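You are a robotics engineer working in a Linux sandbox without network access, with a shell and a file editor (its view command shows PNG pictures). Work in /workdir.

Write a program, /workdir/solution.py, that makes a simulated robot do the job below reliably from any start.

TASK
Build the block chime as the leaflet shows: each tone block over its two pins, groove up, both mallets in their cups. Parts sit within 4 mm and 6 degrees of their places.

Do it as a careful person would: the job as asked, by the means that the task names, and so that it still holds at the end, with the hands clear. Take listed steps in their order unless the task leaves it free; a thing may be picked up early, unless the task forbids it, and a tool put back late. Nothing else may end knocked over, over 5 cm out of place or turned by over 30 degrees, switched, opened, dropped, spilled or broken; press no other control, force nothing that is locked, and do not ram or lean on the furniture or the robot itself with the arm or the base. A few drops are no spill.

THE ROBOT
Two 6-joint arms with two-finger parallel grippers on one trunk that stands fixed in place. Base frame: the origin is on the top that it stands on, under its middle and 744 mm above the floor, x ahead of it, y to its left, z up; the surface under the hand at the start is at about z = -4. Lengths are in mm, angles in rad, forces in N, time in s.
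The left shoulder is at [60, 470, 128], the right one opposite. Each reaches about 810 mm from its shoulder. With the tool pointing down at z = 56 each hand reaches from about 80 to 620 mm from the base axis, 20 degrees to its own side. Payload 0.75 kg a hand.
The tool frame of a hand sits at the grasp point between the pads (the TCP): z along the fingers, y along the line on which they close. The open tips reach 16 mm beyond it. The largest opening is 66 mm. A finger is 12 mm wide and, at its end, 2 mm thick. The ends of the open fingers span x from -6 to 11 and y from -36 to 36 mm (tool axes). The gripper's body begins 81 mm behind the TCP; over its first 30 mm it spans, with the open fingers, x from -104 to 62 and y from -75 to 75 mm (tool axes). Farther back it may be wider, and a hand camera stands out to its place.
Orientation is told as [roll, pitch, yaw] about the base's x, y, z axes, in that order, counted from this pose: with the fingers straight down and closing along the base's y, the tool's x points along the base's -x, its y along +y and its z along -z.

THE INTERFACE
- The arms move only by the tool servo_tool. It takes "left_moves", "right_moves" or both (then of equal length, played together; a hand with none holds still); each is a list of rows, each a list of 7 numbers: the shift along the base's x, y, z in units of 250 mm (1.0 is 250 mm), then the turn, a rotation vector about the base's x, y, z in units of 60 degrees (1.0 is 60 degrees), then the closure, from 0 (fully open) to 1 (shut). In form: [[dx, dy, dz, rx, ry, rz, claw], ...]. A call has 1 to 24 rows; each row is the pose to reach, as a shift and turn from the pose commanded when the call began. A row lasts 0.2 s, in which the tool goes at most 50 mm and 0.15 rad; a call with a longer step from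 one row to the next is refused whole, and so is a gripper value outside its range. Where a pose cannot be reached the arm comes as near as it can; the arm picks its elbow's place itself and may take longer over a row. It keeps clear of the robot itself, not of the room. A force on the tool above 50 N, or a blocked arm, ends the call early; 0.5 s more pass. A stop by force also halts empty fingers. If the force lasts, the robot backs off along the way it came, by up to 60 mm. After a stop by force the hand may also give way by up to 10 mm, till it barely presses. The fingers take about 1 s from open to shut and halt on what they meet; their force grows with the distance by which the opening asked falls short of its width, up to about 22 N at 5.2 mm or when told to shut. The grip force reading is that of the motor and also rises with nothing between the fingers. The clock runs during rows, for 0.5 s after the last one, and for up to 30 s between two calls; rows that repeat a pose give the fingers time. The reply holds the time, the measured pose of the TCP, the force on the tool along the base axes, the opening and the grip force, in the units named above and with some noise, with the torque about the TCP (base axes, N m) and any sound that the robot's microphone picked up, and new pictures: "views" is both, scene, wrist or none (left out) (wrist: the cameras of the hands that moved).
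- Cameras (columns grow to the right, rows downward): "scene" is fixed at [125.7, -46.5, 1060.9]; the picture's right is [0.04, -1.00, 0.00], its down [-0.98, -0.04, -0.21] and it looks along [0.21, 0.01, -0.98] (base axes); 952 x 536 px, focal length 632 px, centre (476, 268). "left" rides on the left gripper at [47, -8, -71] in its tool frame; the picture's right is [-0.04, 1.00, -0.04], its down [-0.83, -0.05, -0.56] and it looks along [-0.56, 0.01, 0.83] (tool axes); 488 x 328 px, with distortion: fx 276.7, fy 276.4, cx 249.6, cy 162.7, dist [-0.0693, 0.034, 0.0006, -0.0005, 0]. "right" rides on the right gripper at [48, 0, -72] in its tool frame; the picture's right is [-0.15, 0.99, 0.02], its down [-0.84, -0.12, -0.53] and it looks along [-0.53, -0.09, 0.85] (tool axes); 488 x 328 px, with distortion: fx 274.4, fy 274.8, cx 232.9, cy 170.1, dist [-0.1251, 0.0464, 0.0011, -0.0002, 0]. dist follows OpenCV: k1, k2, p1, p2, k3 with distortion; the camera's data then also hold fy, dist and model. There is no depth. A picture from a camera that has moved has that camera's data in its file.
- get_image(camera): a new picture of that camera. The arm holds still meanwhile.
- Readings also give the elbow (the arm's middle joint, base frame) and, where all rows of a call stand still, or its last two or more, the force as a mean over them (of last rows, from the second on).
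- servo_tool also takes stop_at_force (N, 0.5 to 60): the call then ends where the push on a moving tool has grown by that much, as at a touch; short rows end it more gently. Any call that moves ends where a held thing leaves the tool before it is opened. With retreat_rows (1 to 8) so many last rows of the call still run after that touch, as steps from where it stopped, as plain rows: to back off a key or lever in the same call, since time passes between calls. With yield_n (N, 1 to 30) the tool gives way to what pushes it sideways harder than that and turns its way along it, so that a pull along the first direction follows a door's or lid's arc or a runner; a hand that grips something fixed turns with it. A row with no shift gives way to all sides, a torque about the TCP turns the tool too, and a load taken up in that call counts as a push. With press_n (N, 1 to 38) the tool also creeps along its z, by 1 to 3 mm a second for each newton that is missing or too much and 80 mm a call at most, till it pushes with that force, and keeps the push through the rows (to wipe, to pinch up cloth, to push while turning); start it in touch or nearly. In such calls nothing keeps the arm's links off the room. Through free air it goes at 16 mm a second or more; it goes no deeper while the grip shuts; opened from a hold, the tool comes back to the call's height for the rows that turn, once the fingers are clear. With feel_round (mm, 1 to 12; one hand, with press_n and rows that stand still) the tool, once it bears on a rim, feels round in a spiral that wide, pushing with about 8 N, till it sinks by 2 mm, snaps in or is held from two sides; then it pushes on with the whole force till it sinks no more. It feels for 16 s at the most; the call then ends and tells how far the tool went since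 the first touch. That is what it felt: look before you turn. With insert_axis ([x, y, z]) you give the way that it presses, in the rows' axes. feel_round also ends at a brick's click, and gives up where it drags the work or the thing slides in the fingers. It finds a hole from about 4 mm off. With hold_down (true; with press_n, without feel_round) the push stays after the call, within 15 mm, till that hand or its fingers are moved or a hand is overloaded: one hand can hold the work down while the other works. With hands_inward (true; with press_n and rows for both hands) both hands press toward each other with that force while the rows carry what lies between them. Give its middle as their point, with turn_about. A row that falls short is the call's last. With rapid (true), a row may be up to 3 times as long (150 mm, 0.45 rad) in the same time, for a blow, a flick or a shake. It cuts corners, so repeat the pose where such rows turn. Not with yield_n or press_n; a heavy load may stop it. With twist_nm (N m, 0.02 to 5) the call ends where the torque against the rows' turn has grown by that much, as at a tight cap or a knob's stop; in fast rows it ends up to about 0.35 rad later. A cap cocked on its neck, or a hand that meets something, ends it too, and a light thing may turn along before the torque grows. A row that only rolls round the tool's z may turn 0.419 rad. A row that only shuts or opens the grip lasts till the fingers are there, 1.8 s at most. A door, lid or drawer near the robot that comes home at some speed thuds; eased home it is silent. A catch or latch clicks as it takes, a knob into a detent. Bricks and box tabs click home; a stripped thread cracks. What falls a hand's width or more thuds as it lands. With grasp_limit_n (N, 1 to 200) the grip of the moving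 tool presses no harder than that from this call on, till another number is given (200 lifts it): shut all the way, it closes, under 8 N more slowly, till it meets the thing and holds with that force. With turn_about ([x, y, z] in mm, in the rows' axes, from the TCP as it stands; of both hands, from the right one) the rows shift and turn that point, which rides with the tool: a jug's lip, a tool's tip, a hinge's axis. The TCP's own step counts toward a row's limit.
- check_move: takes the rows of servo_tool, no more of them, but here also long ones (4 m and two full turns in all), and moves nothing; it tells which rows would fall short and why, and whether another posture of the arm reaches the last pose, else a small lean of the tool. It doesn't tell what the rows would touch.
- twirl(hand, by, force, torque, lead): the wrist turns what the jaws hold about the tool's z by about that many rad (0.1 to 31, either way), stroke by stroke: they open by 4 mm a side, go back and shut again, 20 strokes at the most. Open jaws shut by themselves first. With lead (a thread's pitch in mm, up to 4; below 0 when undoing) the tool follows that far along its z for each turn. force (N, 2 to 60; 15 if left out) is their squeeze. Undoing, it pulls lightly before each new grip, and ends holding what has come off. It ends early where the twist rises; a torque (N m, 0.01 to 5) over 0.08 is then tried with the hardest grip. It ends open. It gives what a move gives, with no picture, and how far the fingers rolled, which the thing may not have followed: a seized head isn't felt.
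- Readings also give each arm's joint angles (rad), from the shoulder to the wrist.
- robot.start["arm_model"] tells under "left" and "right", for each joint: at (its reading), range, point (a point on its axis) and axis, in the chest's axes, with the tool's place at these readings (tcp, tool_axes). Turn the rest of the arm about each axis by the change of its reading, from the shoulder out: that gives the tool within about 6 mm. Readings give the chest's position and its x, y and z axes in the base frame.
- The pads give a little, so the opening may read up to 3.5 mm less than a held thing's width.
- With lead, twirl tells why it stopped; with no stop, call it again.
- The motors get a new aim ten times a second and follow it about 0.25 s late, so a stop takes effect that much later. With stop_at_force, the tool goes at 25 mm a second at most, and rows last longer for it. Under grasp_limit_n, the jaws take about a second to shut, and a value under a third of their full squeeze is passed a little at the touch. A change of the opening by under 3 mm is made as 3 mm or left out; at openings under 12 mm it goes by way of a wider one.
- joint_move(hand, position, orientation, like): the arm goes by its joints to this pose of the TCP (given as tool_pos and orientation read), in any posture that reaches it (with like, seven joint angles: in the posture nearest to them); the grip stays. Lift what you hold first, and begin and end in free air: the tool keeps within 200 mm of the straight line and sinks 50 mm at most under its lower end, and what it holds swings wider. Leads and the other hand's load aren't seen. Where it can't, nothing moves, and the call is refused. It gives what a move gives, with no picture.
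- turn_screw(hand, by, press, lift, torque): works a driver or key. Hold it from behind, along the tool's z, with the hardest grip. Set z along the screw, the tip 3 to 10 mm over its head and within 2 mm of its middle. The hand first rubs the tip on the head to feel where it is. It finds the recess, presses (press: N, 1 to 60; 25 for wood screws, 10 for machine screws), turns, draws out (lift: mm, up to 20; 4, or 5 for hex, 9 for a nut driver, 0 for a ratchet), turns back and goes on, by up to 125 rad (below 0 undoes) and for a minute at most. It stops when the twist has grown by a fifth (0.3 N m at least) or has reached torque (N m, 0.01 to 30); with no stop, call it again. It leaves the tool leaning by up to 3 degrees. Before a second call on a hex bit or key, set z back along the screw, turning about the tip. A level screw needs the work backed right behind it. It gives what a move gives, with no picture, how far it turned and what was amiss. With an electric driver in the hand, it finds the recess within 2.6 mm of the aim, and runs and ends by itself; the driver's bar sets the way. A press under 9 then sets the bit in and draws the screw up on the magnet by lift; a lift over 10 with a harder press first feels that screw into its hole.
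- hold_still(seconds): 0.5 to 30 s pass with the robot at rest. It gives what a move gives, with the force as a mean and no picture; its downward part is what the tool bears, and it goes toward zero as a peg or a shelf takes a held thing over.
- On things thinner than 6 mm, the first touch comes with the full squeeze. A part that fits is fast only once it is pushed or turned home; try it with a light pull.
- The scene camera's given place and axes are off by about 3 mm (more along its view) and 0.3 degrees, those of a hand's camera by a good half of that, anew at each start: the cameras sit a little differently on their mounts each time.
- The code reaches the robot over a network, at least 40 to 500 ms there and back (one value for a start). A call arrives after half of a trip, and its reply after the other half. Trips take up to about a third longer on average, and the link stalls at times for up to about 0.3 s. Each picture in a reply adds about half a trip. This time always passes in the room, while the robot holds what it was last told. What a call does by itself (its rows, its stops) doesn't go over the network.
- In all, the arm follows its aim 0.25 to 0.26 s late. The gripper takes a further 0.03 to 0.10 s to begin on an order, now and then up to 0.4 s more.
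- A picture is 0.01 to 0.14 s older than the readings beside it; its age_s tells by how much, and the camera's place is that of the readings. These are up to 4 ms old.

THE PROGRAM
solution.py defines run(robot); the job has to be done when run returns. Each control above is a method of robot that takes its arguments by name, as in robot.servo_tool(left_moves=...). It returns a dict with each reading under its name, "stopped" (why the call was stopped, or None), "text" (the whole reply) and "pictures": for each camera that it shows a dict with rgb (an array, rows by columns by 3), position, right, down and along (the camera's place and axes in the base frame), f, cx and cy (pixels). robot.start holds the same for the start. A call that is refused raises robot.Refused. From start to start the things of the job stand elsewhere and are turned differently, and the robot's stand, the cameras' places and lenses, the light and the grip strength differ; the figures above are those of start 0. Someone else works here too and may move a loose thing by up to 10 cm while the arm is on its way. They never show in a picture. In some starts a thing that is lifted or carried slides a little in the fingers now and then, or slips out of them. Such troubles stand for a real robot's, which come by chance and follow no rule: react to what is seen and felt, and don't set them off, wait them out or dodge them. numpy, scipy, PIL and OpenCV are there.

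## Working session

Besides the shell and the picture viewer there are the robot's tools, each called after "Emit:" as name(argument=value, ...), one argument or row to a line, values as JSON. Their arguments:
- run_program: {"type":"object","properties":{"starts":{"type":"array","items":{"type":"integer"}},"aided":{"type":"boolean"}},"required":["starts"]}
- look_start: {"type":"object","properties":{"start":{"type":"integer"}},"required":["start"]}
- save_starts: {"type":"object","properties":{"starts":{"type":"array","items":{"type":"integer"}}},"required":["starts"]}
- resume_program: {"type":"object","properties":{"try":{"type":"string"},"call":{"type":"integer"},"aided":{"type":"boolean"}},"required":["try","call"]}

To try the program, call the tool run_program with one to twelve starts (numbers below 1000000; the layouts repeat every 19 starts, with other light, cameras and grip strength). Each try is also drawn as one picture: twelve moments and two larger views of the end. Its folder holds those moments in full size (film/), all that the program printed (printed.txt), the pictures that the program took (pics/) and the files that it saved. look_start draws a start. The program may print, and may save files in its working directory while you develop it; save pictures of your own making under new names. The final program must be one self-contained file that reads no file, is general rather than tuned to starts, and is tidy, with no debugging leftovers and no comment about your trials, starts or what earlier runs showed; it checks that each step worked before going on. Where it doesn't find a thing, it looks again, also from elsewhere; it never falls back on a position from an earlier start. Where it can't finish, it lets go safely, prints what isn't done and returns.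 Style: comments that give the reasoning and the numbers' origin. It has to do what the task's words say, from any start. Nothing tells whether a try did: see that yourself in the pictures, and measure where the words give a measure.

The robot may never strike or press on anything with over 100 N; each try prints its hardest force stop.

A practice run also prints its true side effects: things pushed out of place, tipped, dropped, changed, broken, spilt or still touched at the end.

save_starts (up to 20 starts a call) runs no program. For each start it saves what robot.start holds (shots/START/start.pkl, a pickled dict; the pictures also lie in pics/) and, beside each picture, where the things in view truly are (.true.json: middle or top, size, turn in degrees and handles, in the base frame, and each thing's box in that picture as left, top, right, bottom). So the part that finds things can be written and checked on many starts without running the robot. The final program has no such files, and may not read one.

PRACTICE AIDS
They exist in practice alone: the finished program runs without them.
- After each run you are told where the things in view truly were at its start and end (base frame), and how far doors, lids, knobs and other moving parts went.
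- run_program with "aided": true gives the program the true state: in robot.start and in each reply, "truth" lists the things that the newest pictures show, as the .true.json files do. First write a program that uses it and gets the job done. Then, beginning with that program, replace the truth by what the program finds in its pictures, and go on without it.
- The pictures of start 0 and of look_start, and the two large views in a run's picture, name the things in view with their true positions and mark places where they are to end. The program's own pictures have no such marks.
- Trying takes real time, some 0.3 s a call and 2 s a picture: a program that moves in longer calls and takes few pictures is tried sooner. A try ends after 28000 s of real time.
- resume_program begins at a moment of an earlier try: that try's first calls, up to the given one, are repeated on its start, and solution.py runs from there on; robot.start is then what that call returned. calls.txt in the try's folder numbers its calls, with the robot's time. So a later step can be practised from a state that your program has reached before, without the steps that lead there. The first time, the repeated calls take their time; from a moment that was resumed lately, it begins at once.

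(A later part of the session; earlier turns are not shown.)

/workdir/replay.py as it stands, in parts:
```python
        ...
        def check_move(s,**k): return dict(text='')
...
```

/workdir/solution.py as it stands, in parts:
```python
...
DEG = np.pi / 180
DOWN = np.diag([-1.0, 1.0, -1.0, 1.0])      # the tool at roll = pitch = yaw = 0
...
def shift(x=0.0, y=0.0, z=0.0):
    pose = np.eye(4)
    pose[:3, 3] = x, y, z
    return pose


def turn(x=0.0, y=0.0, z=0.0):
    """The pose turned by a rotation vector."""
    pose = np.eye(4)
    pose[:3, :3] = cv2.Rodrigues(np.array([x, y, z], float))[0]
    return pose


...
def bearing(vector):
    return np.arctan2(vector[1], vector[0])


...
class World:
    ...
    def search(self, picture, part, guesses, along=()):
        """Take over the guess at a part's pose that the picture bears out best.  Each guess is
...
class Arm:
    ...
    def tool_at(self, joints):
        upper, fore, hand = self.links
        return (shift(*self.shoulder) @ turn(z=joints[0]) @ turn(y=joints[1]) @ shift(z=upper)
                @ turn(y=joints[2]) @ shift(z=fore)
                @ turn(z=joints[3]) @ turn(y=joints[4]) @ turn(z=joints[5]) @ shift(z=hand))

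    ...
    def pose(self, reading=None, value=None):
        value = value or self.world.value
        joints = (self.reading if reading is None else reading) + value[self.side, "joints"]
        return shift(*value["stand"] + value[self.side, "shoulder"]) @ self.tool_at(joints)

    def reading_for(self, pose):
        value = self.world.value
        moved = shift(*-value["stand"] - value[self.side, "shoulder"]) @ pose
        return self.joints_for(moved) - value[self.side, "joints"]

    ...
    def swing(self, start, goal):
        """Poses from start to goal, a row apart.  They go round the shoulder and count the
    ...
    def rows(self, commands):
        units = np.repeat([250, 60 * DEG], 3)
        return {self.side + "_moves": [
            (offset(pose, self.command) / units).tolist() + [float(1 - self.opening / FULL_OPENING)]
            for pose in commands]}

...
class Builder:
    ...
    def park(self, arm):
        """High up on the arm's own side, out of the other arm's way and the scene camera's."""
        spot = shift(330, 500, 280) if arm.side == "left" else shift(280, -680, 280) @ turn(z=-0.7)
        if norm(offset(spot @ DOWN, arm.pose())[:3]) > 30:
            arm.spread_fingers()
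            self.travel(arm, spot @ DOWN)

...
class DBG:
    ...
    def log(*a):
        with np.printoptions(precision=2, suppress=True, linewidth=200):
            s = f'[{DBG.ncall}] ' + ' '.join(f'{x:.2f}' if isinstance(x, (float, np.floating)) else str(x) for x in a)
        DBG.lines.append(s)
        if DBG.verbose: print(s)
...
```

```bash
cd /workdir && cat > x_env.py <<'E'

def _run(robot):
    import re
    b = Builder(robot); a = b.arms[0]; b.park(b.arms[1]); sx, sy = a.shoulder[:2]
    def first(poses):
        pre = a.swing(a.pose(), poses[0]); pre = pre[::len(pre) // 4 + 1]
        t = robot.check_move(**a.rows(a.tool_at(a.reading_for(p)) for p in pre + poses))['text']
        m = re.search(r'row (\d+): (.*?); short by ([\d.]+)', t)
        return (int(m[1]) - 1 - len(pre), m[2], float(m[3])) if m else (len(poses), 'ok', 0)
    rs = np.arange(270, 70, -10)
    def case(z, yaw, tilt, br=0.45):
        poses = [shift(sx, sy) @ turn(z=br) @ shift(r, 0, z) @ turn(*np.multiply(tilt, DEG)) @ turn(z=yaw * DEG) @ DOWN for r in rs]
        i, why, d = first(poses); q = a.reading_for(poses[min(max(i, 0), len(rs) - 1)])
        return f"{270 - 10 * i}{'' if 'body' in why else why[:7]}({q[2]:.2f})"
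    for z in (20, 80, 200):
        for tilt in [(0, 0), (0, 15), (0, 30), (0, -15), (25, 0), (-25, 0)] if z == 20 else [(0, 0)]:
            DBG.log('ENV z', z, 'tilt', tilt, *[f'{yaw}:' + case(z, yaw, tilt) for yaw in (0, 45, 90, 135, 165, -90)])
    for br in (0, 0.8, 1.57): DBG.log('ENV bearing', br, *[f'{yaw}:' + case(20, yaw, (0, 0), br) for yaw in (0, 90, 165)])
    for z in (20, 200):
        for ang in (-90, -45, 0, 45):
            out = []
            for yaw in (0, 90, 165, -90):
                poses = []
                for r in rs - 40:
                    p = r * np.array([np.cos(ang * DEG), np.sin(ang * DEG)]); poses.append(shift(*p, z) @ turn(z=bearing(p - (sx, sy)) + yaw * DEG) @ DOWN)
                i, why, d = first(poses); out.append(f"{yaw}:{230 - 10 * i}{'' if 'body' in why else why[:12]}")
            DBG.log('ENV mast z', z, 'from', ang, *out)
E
python build.py dev && cat x_env.py >> solution.py
```

```text
(no output)
```

Emit:
run_program(
  starts=[18],
  aided=true,
)

```text
start 18: the program ran to its end; ended at 14 s after 91 calls; force stops 0; side effects: none; picture: runs/014_start18/film.png
truly, at the start (base frame, mm): chime base middle [410.0, -157.0, 16.0], turned -90.0 degrees; pinned rail middle [193.0, -117.0, 16.0], turned -87.0 degrees; pinned rail middle [272.0, -45.0, 16.0], turned -89.0 degrees; red grooved tone block middle [391.0, -353.0, 3.0], turned -176.0 degrees; orange grooved tone block middle [488.0, 159.0, 3.0], turned 0.0 degrees; yellow grooved tone block middle [357.0, -473.0, 3.0], turned -69.0 degrees; green grooved tone block middle [375.0, 81.0, 3.0], turned -4.0 degrees; blue grooved tone block middle [180.0, -412.0, 3.0], turned -85.0 degrees; purple grooved tone block middle [306.0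, 172.0, 3.0], turned -18.0 degrees; mallet middle [252.0, -334.0, 69.0], turned -88.0 degrees; mallet middle [252.0, -401.0, 69.0], turned -88.0 degrees; leaflet middle [644.0, -95.0, 121.0], turned -90.0 degrees; slim dark foil packet middle [250.0, 301.0, 3.0], turned 2.0 degrees; slim copper foil packet middle [420.0, 307.0, 3.0], turned 2.0 degrees; slim silver foil packet middle [247.0, 381.0, 3.0], turned 2.0 degrees; slim copper foil packet middle [417.0, 387.0, 3.0], turned 2.0 degrees
truly, at the end (base frame, mm): chime base middle [410.0, -157.0, 16.0], turned -90.0 degrees; pinned rail middle [193.0, -117.0, 16.0], turned -87.0 degrees; pinned rail middle [272.0, -45.0, 16.0], turned -89.0 degrees; red grooved tone block middle [391.0, -353.0, 3.0], turned -176.0 degrees; orange grooved tone block middle [488.0, 159.0, 3.0], turned 0.0 degrees; yellow grooved tone block middle [357.0, -473.0, 3.0], turned -69.0 degrees; green grooved tone block middle [375.0, 81.0, 3.0], turned -4.0 degrees; blue grooved tone block middle [180.0, -412.0, 3.0], turned -85.0 degrees; purple grooved tone block middle [306.0, 172.0, 3.0], turned -18.0 degrees; mallet middle [252.0, -334.0, 69.0], turned -88.0 degrees; mallet middle [252.0, -401.0, 69.0], turned -88.0 degrees; press beam middle [281.0, 558.0, 5.0], turned -88.0 degrees; press base middle [396.0, 562.0, 92.0], turned -88.0 degrees; wing nut middle [205.0, 457.0, 6.0], turned -88.0 degrees; white collar middle [202.0, 525.0, 2.0], turned -88.0 degrees; slim copper foil packet middle [417.0, 387.0, 3.0], turned 2.0 degrees
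[91] END calls 91 pics 0 real s 23.35 cpu 0.88
```

```bash
cd /workdir && grep -E 'ENV|CRASH' -A0 runs/014*/log.txt | cut -c1-200
```

```text
[8] ENV z 20 tilt (0, 0) 0:130(2.62) 45:170(2.50) 90:170(2.50) 135:160(2.53) 165:270joint 6(2.17) -90:170(2.50)
[14] ENV z 20 tilt (0, 15) 0:120(2.50) 45:150(2.41) 90:150(2.41) 135:150(2.41) 165:270joint 6(1.98) -90:160(2.38)
[20] ENV z 20 tilt (0, 30) 0:110(2.40) 45:140(2.30) 90:150(2.27) 135:130(2.34) 165:270joint 6(1.81) -90:150(2.27)
[26] ENV z 20 tilt (0, -15) 0:190(2.61) 45:180(2.64) 90:200(2.58) 135:170(2.66) 165:270joint 6(2.35) -90:200(2.58)
[32] ENV z 20 tilt (25, 0) 0:140(2.55) 45:170(2.46) 90:170(2.46) 135:190joint 6(2.40) 165:140(2.55) -90:170(2.46)
[38] ENV z 20 tilt (-25, 0) 0:150(2.52) 45:160(2.49) 90:170(2.46) 135:170(2.46) 165:270joint 6(2.14) -90:180(2.43)
[44] ENV z 80 tilt (0, 0) 0:120(2.50) 45:150(2.43) 90:150(2.43) 135:140(2.46) 165:270joint 6(2.08) -90:150(2.43)
[50] ENV z 200 tilt (0, 0) 0:70ok(2.18) 45:70ok(2.18) 90:70ok(2.18) 135:70ok(2.18) 165:270joint 6(1.78) -90:70ok(2.18)
[53] ENV bearing 0 0:130(2.62) 90:160(2.53) 165:140(2.59)
[56] ENV bearing 0.80 0:130(2.62) 90:170(2.50) 165:270joint 6(2.17)
[59] ENV bearing 1.57 0:130(2.62) 90:160(2.53) 165:280joint 6(2.17)
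[63] ENV mast z 20 from -90 0:120 90:230joint 6 at i 165:240joint 6 at i -90:100
[67] ENV mast z 20 from -45 0:90 90:90 165:240joint 6 at i -90:90
[71] ENV mast z 20 from 0 0:100 90:110 165:240joint 6 at i -90:70
[75] ENV mast z 20 from 45 0:90 90:240the arm is s 165:240joint 6 at i -90:90
[79] ENV mast z 200 from -90 0:30ok 90:230joint 6 at i 165:240joint 6 at i -90:60
[83] ENV mast z 200 from -45 0:30ok 90:80joint 6 at i 165:240joint 6 at i -90:30ok
[87] ENV mast z 200 from 0 0:30ok 90:50joint 6 at i 165:240joint 6 at i -90:30ok
[91] ENV mast z 200 from 45 0:30ok 90:250the arm is s 165:240joint 6 at i -90:30ok
```

```bash
cd /workdir && export OMP_NUM_THREADS=1 && W=150 ./lg 013:4 205 237 'check|cand|move|hand\? (-?12|0 8|0 0 -?0.[13])' | tail -12;  W=150 ./lg 013:8 225 244 'check|cand|move|hand\? (-?12|0 8|0 0 -?0.[13])' | tail -7; W=150 ./lg 013:6 380 403 'check|move' | head -16; W=150 ./lg 013:10 364 374 'check|move'
```

```text
[222] travel left (276.8,222.5,205.4 y-48.8 t17.2) room 18.00 ends 30.00 30.00 1 205.40
[224] look left bas:58/61 1ra:7/8 2ra:40/47![0.83, 0.4] red:101/101 ora:91/91 yel:84/84 gre:120/120 pur:51/51
[224] travel left (277.8,156.4,205.4 y14.2 t17.2) room 18.00 ends 30.00 30.00 1 205.40
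[226] look left bas:75/75 1ra:17/17 2ra:23/23 red:50/50 ora:62/62 yel:87/87 gre:98/98 pur:118/118
[226] PICK green block left (370.8,114.4,0.2 y171.2 t0.2) cost 0.41 grasp (0.0,0.0,20.0 y180.0 t0.0) open 39.56
[226] travel left (321.4,122.1,140.2 y-8.8 t0.2) room 18.00 ends 30.00 30.00 1 140.17
[228] look left bas:43/43 1ra:2/2 2ra:5/5 red:23/23 gre:120/120 pur:115/115
[228] travel left (370.7,114.3,52.2 y-8.8 t0.2) room 15.43 ends 30.00 27.43 1 52.17
[230] look left bas:8/8 gre:102/107[1.0, 0.6]
[235] gap 24.70 25.56
[237] in hand? 0 0 0.00 78/88![1.0, 0.4]
[237] SETBACK the green block is not seen in the fingers
[240] look bas:7/7 blu:73/88 hold (1.7,-0.4,-19.9 y0.0 t1.5) d [-0.74 -0.79 0.2 -0.07 -1.34 0.07]
[240] travel right (346.0,-162.0,130.4 y1.6 t1.5) room 18.00 ends 30.00 30.00 3 130.36
[242] look bas:62/65 1ra:21/22 red:33/33 ora:55/55 yel:40/40 gre:27/27 blu:71/82[0.6, 0.92] hold (1.4,-0.5,-19.3 y0.0 t0.6) d [ 0.27 -0.07 -0.63 -0. 0
[242] feet [-52.04 -2.17 51.42 -52.05 -2.41 49.92]
[242] travel right (399.0,-160.4,88.7 y1.6 t0.6) room 1.71 ends 30.00 13.71 1 88.71
[244] in hand? 0 0 0.00 75/85![0.4, 1.0]
[244] SETBACK the blue block is not seen in the fingers
[381] look right bas:121/123 1ra:4/9![0.6] 2ra:4/6 red:21/21 ora:52/54 yel:77/79 gre:100/100 blu:100/100 pur:98/98 2ma:16/27
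[381] travel right (293.4,-343.7,158.0 y30.1 t0.0) room 7.33 ends 28.57 22.43 1 158.00
[383] look right bas:97/98 1ra:2/5![0.4] 2ra:5/6 gre:15/15 blu:45/45 pur:83/83 1ma:4/17! 2ma:13/28
[383] travel right (222.1,-382.2,215.0 y28.4 t0.0) room 15.28 ends 21.51 30.00 1 215.00
[385] look right bas:122/125 1ra:4/10! 2ra:1/5! red:40/41 ora:63/64 yel:79/85 gre:97/97 blu:98/98 pur:97/97 1ma:11/19 2ma:18/27
[385] PICK second mallet right (292.5,-344.1,121.9 y0.1 t0.0) cost 0.03 grasp (0.9,0.5,4.0 y30.0 t0.0) open 34.45
[385] travel right (250.1,-368.7,165.9 y30.1 t0.0) room 12.08 ends 30.00 24.08 1 165.95
[387] look right bas:118/119 1ra:2/9![0.4] 2ra:4/6 red:5/6 ora:39/39 yel:73/76 gre:97/97 blu:100/100 pur:98/98 2ma:18/27
[387] travel right (293.4,-343.6,157.9 y30.1 t0.0) room 5.94 ends 24.61 23.01 1 157.88
[389] look right bas:98/98 1ra:2/5![0.4] 2ra:5/6 gre:14/14 blu:43/43 pur:81/81 1ma:2/15! 2ma:14/28
[389] travel right (222.1,-382.1,215.0 y28.4 t0.0) room 14.22 ends 21.14 30.00 1 215.00
[391] look right bas:125/126 1ra:3/10![0.6] 2ra:4/5 red:44/45 ora:63/64 yel:81/87 gre:97/97 blu:98/98 pur:97/97 1ma:17/18 2ma:20/28
[391] PICK second mallet right (292.5,-344.1,121.8 y0.1 t0.0) cost 0.03 grasp (0.9,0.5,4.0 y30.0 t0.0) open 34.45
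[391] travel right (250.1,-368.6,165.8 y30.1 t0.0) room 12.56 ends 30.00 24.56 1 165.82
[393] look right bas:116/118 1ra:1/9![0.2] 2ra:5/5 red:9/9 ora:43/43 yel:73/75 gre:96/96 blu:99/99 pur:98/98 2ma:16/27
[393] travel right (293.3,-343.6,157.8 y30.1 t0.0) room 6.22 ends 24.25 23.01 1 157.81
[366] travel right (446.2,-285.3,214.9 y19.6 t2.9) room 18.00 ends 29.63 30.00 1 214.90
[368] look right bas:31/33 1ra:1/1 2ra:11/15![0.43] ora:4/4 yel:34/34 gre:42/42 blu:60/60 pur:71/71 1ma:28/28
[368] travel right (399.1,-302.0,214.9 y19.6 t2.9) room 18.00 ends 30.00 30.00 1 214.90
[370] look right bas:73/95 1ra:13/14 2ra:6/13![0.43] yel:24/24 gre:33/33 blu:46/46 pur:98/102[1.0, 0.56] 1ma:5/28!
[370] PLACED first mallet (469.2,-277.1,149.9 y20.0 t0.1) [ 2.49 1.36 -1.75] True
[370] SETBACK the first mallet is not seen in its place
[372] travel left (330.0,500.0,280.0 y0.0 t0.0) room 18.00 ends 30.00 30.00 3 283.22
[373] travel right (396.8,-311.2,215.0 y25.3 t0.0) room 18.00 ends 30.00 30.00 1 215.00
```

```bash
cd /workdir && export OMP_NUM_THREADS=1 && cat viz.py | head -20; K=1.55 python replay.py 013:4 237 013:8 244 013:6 383 013:10 370
```

```text
import numpy as np,cv2
def overlay(pic,edges,k=2,box=None):
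    rgb=pic.rgb.copy();rgb[pic.clear==0]=rgb[pic.clear==0]*.7+(0,0,70)
    x0,y0,x1,y1=box or (0,0,rgb.shape[1],rgb.shape[0]);x0=max(x0,0);y0=max(y0,0)
    im=cv2.resize(rgb[y0:y1,x0:x1].astype(np.uint8),None,fx=k,fy=k,interpolation=cv2.INTER_CUBIC)
    if edges is None: return im
    px,e,found,ag=edges[:4]
    f=lambda p:tuple((((p-(x0,y0)+.5)*k-.5)*16).astype(int).tolist())
    for p,q,fo,a in zip(px,e,found,ag):
        cv2.circle(im,f(p),20,(0,255,0) if a else (255,0,255),-1,cv2.LINE_AA,4)
        if fo and not a: cv2.line(im,f(p),f(q),(255,255,255),1,cv2.LINE_AA,4)
    return im
```

View /workdir/v/m1.png

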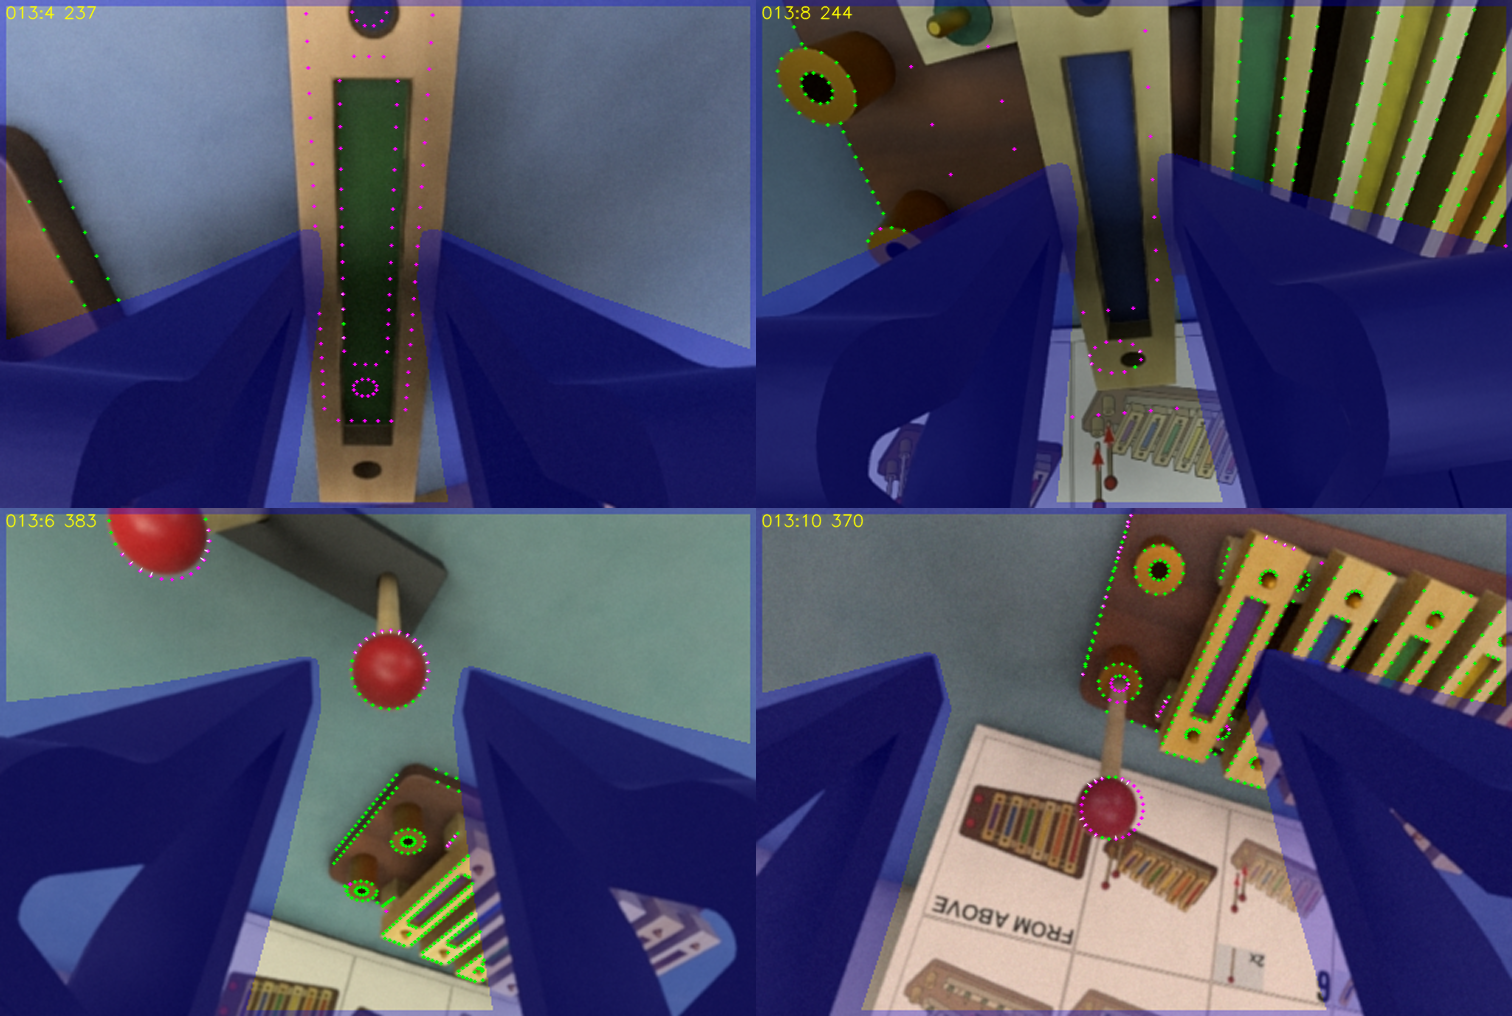

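```bash
cd /workdir && wc -l src/*.py && cat src/a_parts.py
```

```text
  283 src/a_parts.py
  467 src/b_see.py
  217 src/c_arm.py
  631 src/d_job.py
   73 src/z_dbg.py
 1671 total
"""Build the block chime: two rails on the base's dowels, six tone blocks over the rails'
pins from the longest to the shortest, then the two mallets into their cups.

A hole catches its pin only within about 2 mm, while the arms' readings are several
millimetres and degrees off.  So every picture is matched, edge by edge, against a model of
the kit, and one Kalman filter learns from these matches both where the parts are and how
wrong the arms and cameras are.  Each step is checked in a picture before the next begins.

Lengths are in mm, angles in rad, poses are 4 x 4 matrices.  The working frame is the
robot's base frame, raised or lowered so that the table top is z = 0.
"""
import itertools
from collections import namedtuple
from contextlib import suppress

import cv2
import numpy as np
from numpy.linalg import inv, norm

DEG = np.pi / 180
DOWN = np.diag([-1.0, 1.0, -1.0, 1.0])      # the tool at roll = pitch = yaw = 0


class Setback(Exception):
    """A step did not work out; the hand backs off and the step is begun again."""


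# ------------------------------------------------------------------------------ poses

def shift(x=0.0, y=0.0, z=0.0):
    pose = np.eye(4)
    pose[:3, 3] = x, y, z
    return pose


def turn(x=0.0, y=0.0, z=0.0):
    """The pose turned by a rotation vector."""
    pose = np.eye(4)
    pose[:3, :3] = cv2.Rodrigues(np.array([x, y, z], float))[0]
    return pose


def apply(pose, points):
    return np.asarray(points, float) @ pose[:3, :3].T + pose[:3, 3]


def offset(goal, start):
    """Shift and rotation vector, in the outer frame's axes, that lead from start to goal."""
    spin = cv2.Rodrigues(goal[:3, :3] @ start[:3, :3].T)[0].ravel()
    return np.r_[goal[:3, 3] - start[:3, 3], spin]


def nudge(pose, step):
    """The inverse of offset: the pose shifted, and turned about its own origin."""
    result = turn(*step[3:]) @ pose
    result[:3, 3] = pose[:3, 3] + step[:3]
    return result


def tilt_to(direction):
    """The shortest rotation vector that brings the z axis along a direction."""
    x, y, z = direction
    flat = np.hypot(x, y) + 1e-9
    return np.array([-y, x + 1e-9, 0.0]) * np.arctan2(flat, z) / flat


def bearing(vector):
    return np.arctan2(vector[1], vector[0])


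def spanning(a, b):
    """The level pose midway between two points, its x axis from a to b."""
    return shift(*(a + b) / 2) @ turn(z=bearing(b - a))


# ---------------------------------------------------------------------------- the kit

# The kit's proportions, measured in close-up pictures, for a base 300 mm long.  The one
# factor by which a particular kit is larger or smaller is estimated from its pictures.
BOARD = [(-149.65, -91.55), (149.65, -61.8), (149.65, 61.8), (-149.65, 91.55)]
BOARD_TOP = 15.0
DOWELS = [[(-95.0, 65.0 * side), (65.0, 45.0 * side)] for side in (-1, 1)]
DOWEL_TOP = 29.0
CUPS = [(131.0, -30.0), (131.0, 30.0)]
CUP_RADIUS, CUP_TOP = 11.0, 43.6
PINS = [((i - 2.5) * 40.31, 0.0) for i in range(6)]
RAIL_TOP, FELT_TOP, PIN_TOP = 19.0, 21.1, 42.8
BALL_RADIUS, STICK_RADIUS, STICK_LENGTH = 11.0, 3.95, 125.7     # length from the ball's middle

# Rough colours.  Only their ratios across an edge are used, so light and cast matter little.
(TABLE, WOOD, WOOD_SIDE, WALNUT, WALNUT_SIDE, FELT, PIN, HOLE, DOWEL, BRASS, BRASS_SIDE,
 BORE, GROOVE, BALL, STICK) = range(15)
PALETTE = np.array([
    (100, 135, 145), (215, 180, 120), (130, 110, 70), (120, 78, 48), (40, 26, 18),
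    (45, 90, 55), (140, 100, 20), (60, 45, 28), (165, 140, 85), (160, 125, 30), (85, 50, 8),
    (20, 12, 6), (85, 65, 45), (160, 30, 40), (140, 115, 70)], float)


class Shape:
    """Sample points on a thing's edges, and the convex solids it is made of, as seen from
    one eye point.  All in the thing's own frame; `up` is the room's vertical there."""

    def __init__(self, eye, up):
        self.eye, self.up = eye, up
        self.edges = []         # rows of point and tangent
        self.solids = []        # bounding planes, and the material of each

    def line(self, a, b, count, trim=0.0):
        a, b = np.array(a, float), np.array(b, float)
        tangent = (b - a) / norm(b - a)
        points = np.linspace(a + trim * tangent, b - trim * tangent, count + 2)[1:-1]
        self.edges.append(np.c_[points, np.tile(tangent, (count, 1))])

    def arc(self, frame, radius, count, middle=0.0, span=2 * np.pi):
        angle = middle + ((np.arange(count) + 0.5) / count - 0.5) * span
        cos, sin, zero = np.cos(angle), np.sin(angle), np.zeros(count)
        self.edges.append(np.c_[apply(frame, radius * np.c_[cos, sin, zero]),
                                np.c_[-sin, cos, zero] @ frame[:3, :3].T])

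    def flanks(self, centre, radius, low, high, count):
        """The two lines along which an upright cylinder's side turns out of sight."""
        towards = self.eye[:2] - centre
        spread = np.arccos(radius / max(radius, norm(towards)))
        for angle in bearing(towards) + np.array([-spread, spread]):
            x, y = centre + radius * np.array([np.cos(angle), np.sin(angle)])
            self.line((x, y, low), (x, y, high), count)

    def prism(self, corners, low, high, lit, shaded, frame=np.eye(4)):
        corners = np.array(corners, float)
        sides = (np.roll(corners, -1, 0) - corners)[:, ::-1] * (1, -1)
        sides /= norm(sides, axis=1, keepdims=True)
        normals = np.vstack([(0, 0, 1), (0, 0, -1), np.c_[sides, np.zeros(len(sides))]])
        normals = normals @ frame[:3, :3].T
        reach = np.r_[high, -low, (sides * corners).sum(1)] + normals @ frame[:3, 3]
        self.solids.append((normals, reach, np.where(normals @ self.up > 0.7, lit, shaded)))

    def cylinder(self, centre, radius, low, high, lit, shaded, frame=np.eye(4)):
        angle = np.arange(12) * np.pi / 6
        corners = centre + 1.015 * radius * np.c_[np.cos(angle), np.sin(angle)]
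        self.prism(corners, low, high, lit, shaded, frame)

    def hole(self, centre, radius, height, material=HOLE):
        """A hole, taken as a dark patch on the face at that height."""
        self.cylinder(centre, radius, height - 0.02, height + 0.02, material, material)
        self.arc(shift(*centre, height), radius, 12)

    def bar(self, half, count):
        """A wooden bar.  Only its upper face gives edges: shadow blurs those at the foot."""
        middle = np.array([0, 0, half[2]])
        self.prism(rectangle(*half[:2]), 0, 2 * half[2], WOOD, WOOD_SIDE)
        face, across = (2, 1) if abs(self.up[2]) > abs(self.up[1]) else (1, 2)
        corners = np.tile(middle, (4, 1))
        corners[:, [0, across]] += rectangle(half[0], half[across])
        corners[:, face] += np.sign(self.up[face]) * half[face]
        for i in range(4):
            self.line(corners[i - 1], corners[i], count if i % 2 else 5)

    def cast(self, rays):
        """For rays from the eye: the multiple of each at which it hits, and what it hits."""
        nearest, seen = np.full(len(rays), np.inf), np.full(len(rays), TABLE)
        for normals, reach, materials in self.solids:
            slope = normals @ rays.T + 1e-12
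            cross = (reach - normals @ self.eye)[:, None] / slope
            entries = np.where(slope < 0, cross, -np.inf)
            enter, leave = entries.max(0), np.where(slope > 0, cross, np.inf).min(0)
            hit = (enter > 0) & (enter < leave) & (enter < nearest)
            nearest[hit], seen[hit] = enter[hit], materials[entries[:, hit].argmax(0)]
        return nearest, seen


def rectangle(a, b):
    return np.array([(-a, -b), (a, -b), (a, b), (-a, b)], float)


class Base:
    """Origin under the middle of the board, x towards the cups."""
    name = kind = "base"
    half = np.array([149.65, 91.55, BOARD_TOP / 2])
    ends_from = 110     # edges beyond this x, to either side, are those that mark its ends
    # The room that a thing takes up is a list of boxes: middle and half sizes.
    boxes = ([((x, 0, 7.5), (25, 77.5 - x / 10, 7.5)) for x in range(-125, 126, 50)]
             + [((*c, 22), (4, 4, 7)) for pair in DOWELS for c in pair]
             + [((*c, 29), (CUP_RADIUS, CUP_RADIUS, 15)) for c in CUPS])

    def draw(self, shape):
        shape.prism(BOARD, 0, BOARD_TOP, WALNUT, WALNUT_SIDE)
        for i, z in itertools.product(range(4), (0, BOARD_TOP)):    # the corners are rounded
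            shape.line((*BOARD[i - 1], z), (*BOARD[i], z), 32 if i % 2 else 18, trim=12)
        for c in DOWELS[0] + DOWELS[1]:
            shape.cylinder(c, 3.85, BOARD_TOP, DOWEL_TOP - 4, DOWEL, DOWEL)
            shape.cylinder(c, 2.9, BOARD_TOP, DOWEL_TOP, DOWEL, DOWEL)
            shape.flanks(c, 3.85, BOARD_TOP, DOWEL_TOP - 4, 3)
            shape.arc(shift(*c, DOWEL_TOP), 2.9, 3, bearing(c - shape.eye[:2]), 1.7)
        for c in CUPS:
            shape.cylinder(c, CUP_RADIUS, BOARD_TOP, CUP_TOP, BRASS, BRASS_SIDE)
            shape.arc(shift(*c, CUP_TOP), CUP_RADIUS, 16)
            shape.hole(c, 4.45, CUP_TOP, BORE)


class Rail:
    """Origin under its middle, x along it."""
    kind = "rail"
    half = np.array([117.8, 10.0, RAIL_TOP / 2])
    ends_from = 72
    feet = np.array([(-80.6, 0, 0), (80.6, 0, 0)])      # the points that must meet their mates
    depth = DOWEL_TOP - BOARD_TOP                       # how far it sinks from there
    boxes = [((0, 0, RAIL_TOP / 2), half)] + [((*c, 31), (2.5, 2.5, 12)) for c in PINS]

    def __init__(self, name):
        self.name = name

    def draw(self, shape):
        shape.bar(self.half, 36)
        for foot, z in itertools.product(self.feet, (0, RAIL_TOP)):
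            shape.hole(foot[:2], 4.8, z)
        for c in PINS:
            away = bearing(c - shape.eye[:2])
            shape.cylinder(c, 7.85, RAIL_TOP, FELT_TOP, FELT, FELT)
            shape.arc(shift(*c, RAIL_TOP), 7.85, 7, away + np.pi, np.pi)
            shape.arc(shift(*c, FELT_TOP), 7.85, 7, away, np.pi)
            shape.cylinder(c, 2.42, RAIL_TOP, PIN_TOP - 1.5, PIN, PIN)
            if norm(shape.eye) < 400:       # from further off a pin is under 3 px wide
                shape.flanks(c, 2.42, FELT_TOP, PIN_TOP - 2, 4)


class Block:
    """Origin under its middle, x along it.  Each is 10 mm shorter than the one before."""
    ends_from = 20
    depth = PIN_TOP - FELT_TOP

    def __init__(self, index, name, colour):
        self.index, self.colour = index, colour
        self.name = self.kind = name + " block"
        self.half = np.array([82.4 - 5 * index, 13.0, 8.9])
        self.feet = np.array([(-1, 0, 0), (1, 0, 0)]) * (67.5 - 5 * index)
        self.boxes = [((0, 0, self.half[2]), self.half)]

    def draw(self, shape):
        top = 2 * self.half[2]
        shape.bar(self.half, 24)
        for foot, z in itertools.product(self.feet, (0, top)):
            shape.hole(foot[:2], 3.65, z)
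        groove = rectangle(57.85 - 5 * self.index, 6.3)
        shape.prism(groove, top - 0.02, top + 0.02, GROOVE, GROOVE)
        for i in range(4):
            shape.line((*groove[i - 1], top), (*groove[i], top), 16 if i % 2 else 3)


class Mallet:
    """Origin in the middle of the ball, the stick along -z."""
    kind = "mallet"
    half = np.full(3, BALL_RADIUS)
    ends_from = np.inf
    feet = np.array([(0, 0, -STICK_LENGTH)])
    depth = CUP_TOP - BOARD_TOP
    boxes = [((0, 0, 0), half - 1), ((0, 0, -STICK_LENGTH / 2), (4, 4, STICK_LENGTH / 2))]

    def __init__(self, name):
        self.name = name

    def draw(self, shape):
        axis = np.zeros(2)
        nearer = BALL_RADIUS ** 2 / max(norm(shape.eye), 2 * BALL_RADIUS)
        outline = turn(*tilt_to(shape.eye)) @ shift(z=nearer)   # the ball: a disc facing the eye
        radius = np.sqrt(BALL_RADIUS ** 2 - nearer ** 2)
        shape.cylinder(axis, radius, -0.1, 0.1, BALL, BALL, outline)
        shape.arc(outline, radius, 28)
        shape.cylinder(axis, STICK_RADIUS, -STICK_LENGTH, 1 - BALL_RADIUS, STICK, STICK)
        # The stick's edges are used when it lies, or hangs in the fingers: not in a socket.
        if shape.up[2] < 0.9 or norm(shape.eye) < 102:
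            shape.flanks(axis, STICK_RADIUS, -STICK_LENGTH, -BALL_RADIUS, 20)
            shape.arc(shift(z=1 - STICK_LENGTH), STICK_RADIUS, 7, bearing(shape.eye), 2.0)


BASE = Base()
RAILS = [Rail("first rail"), Rail("second rail")]
BLOCKS = [Block(index, *entry) for index, entry in enumerate([
    ("red", (150, 40, 40)), ("orange", (180, 95, 30)), ("yellow", (170, 140, 30)),
    ("green", (60, 110, 50)), ("blue", (50, 70, 140)), ("purple", (100, 60, 130))])]
MALLETS = [Mallet("first mallet"), Mallet("second mallet")]
PARTS = [BASE] + RAILS + BLOCKS + MALLETS
```

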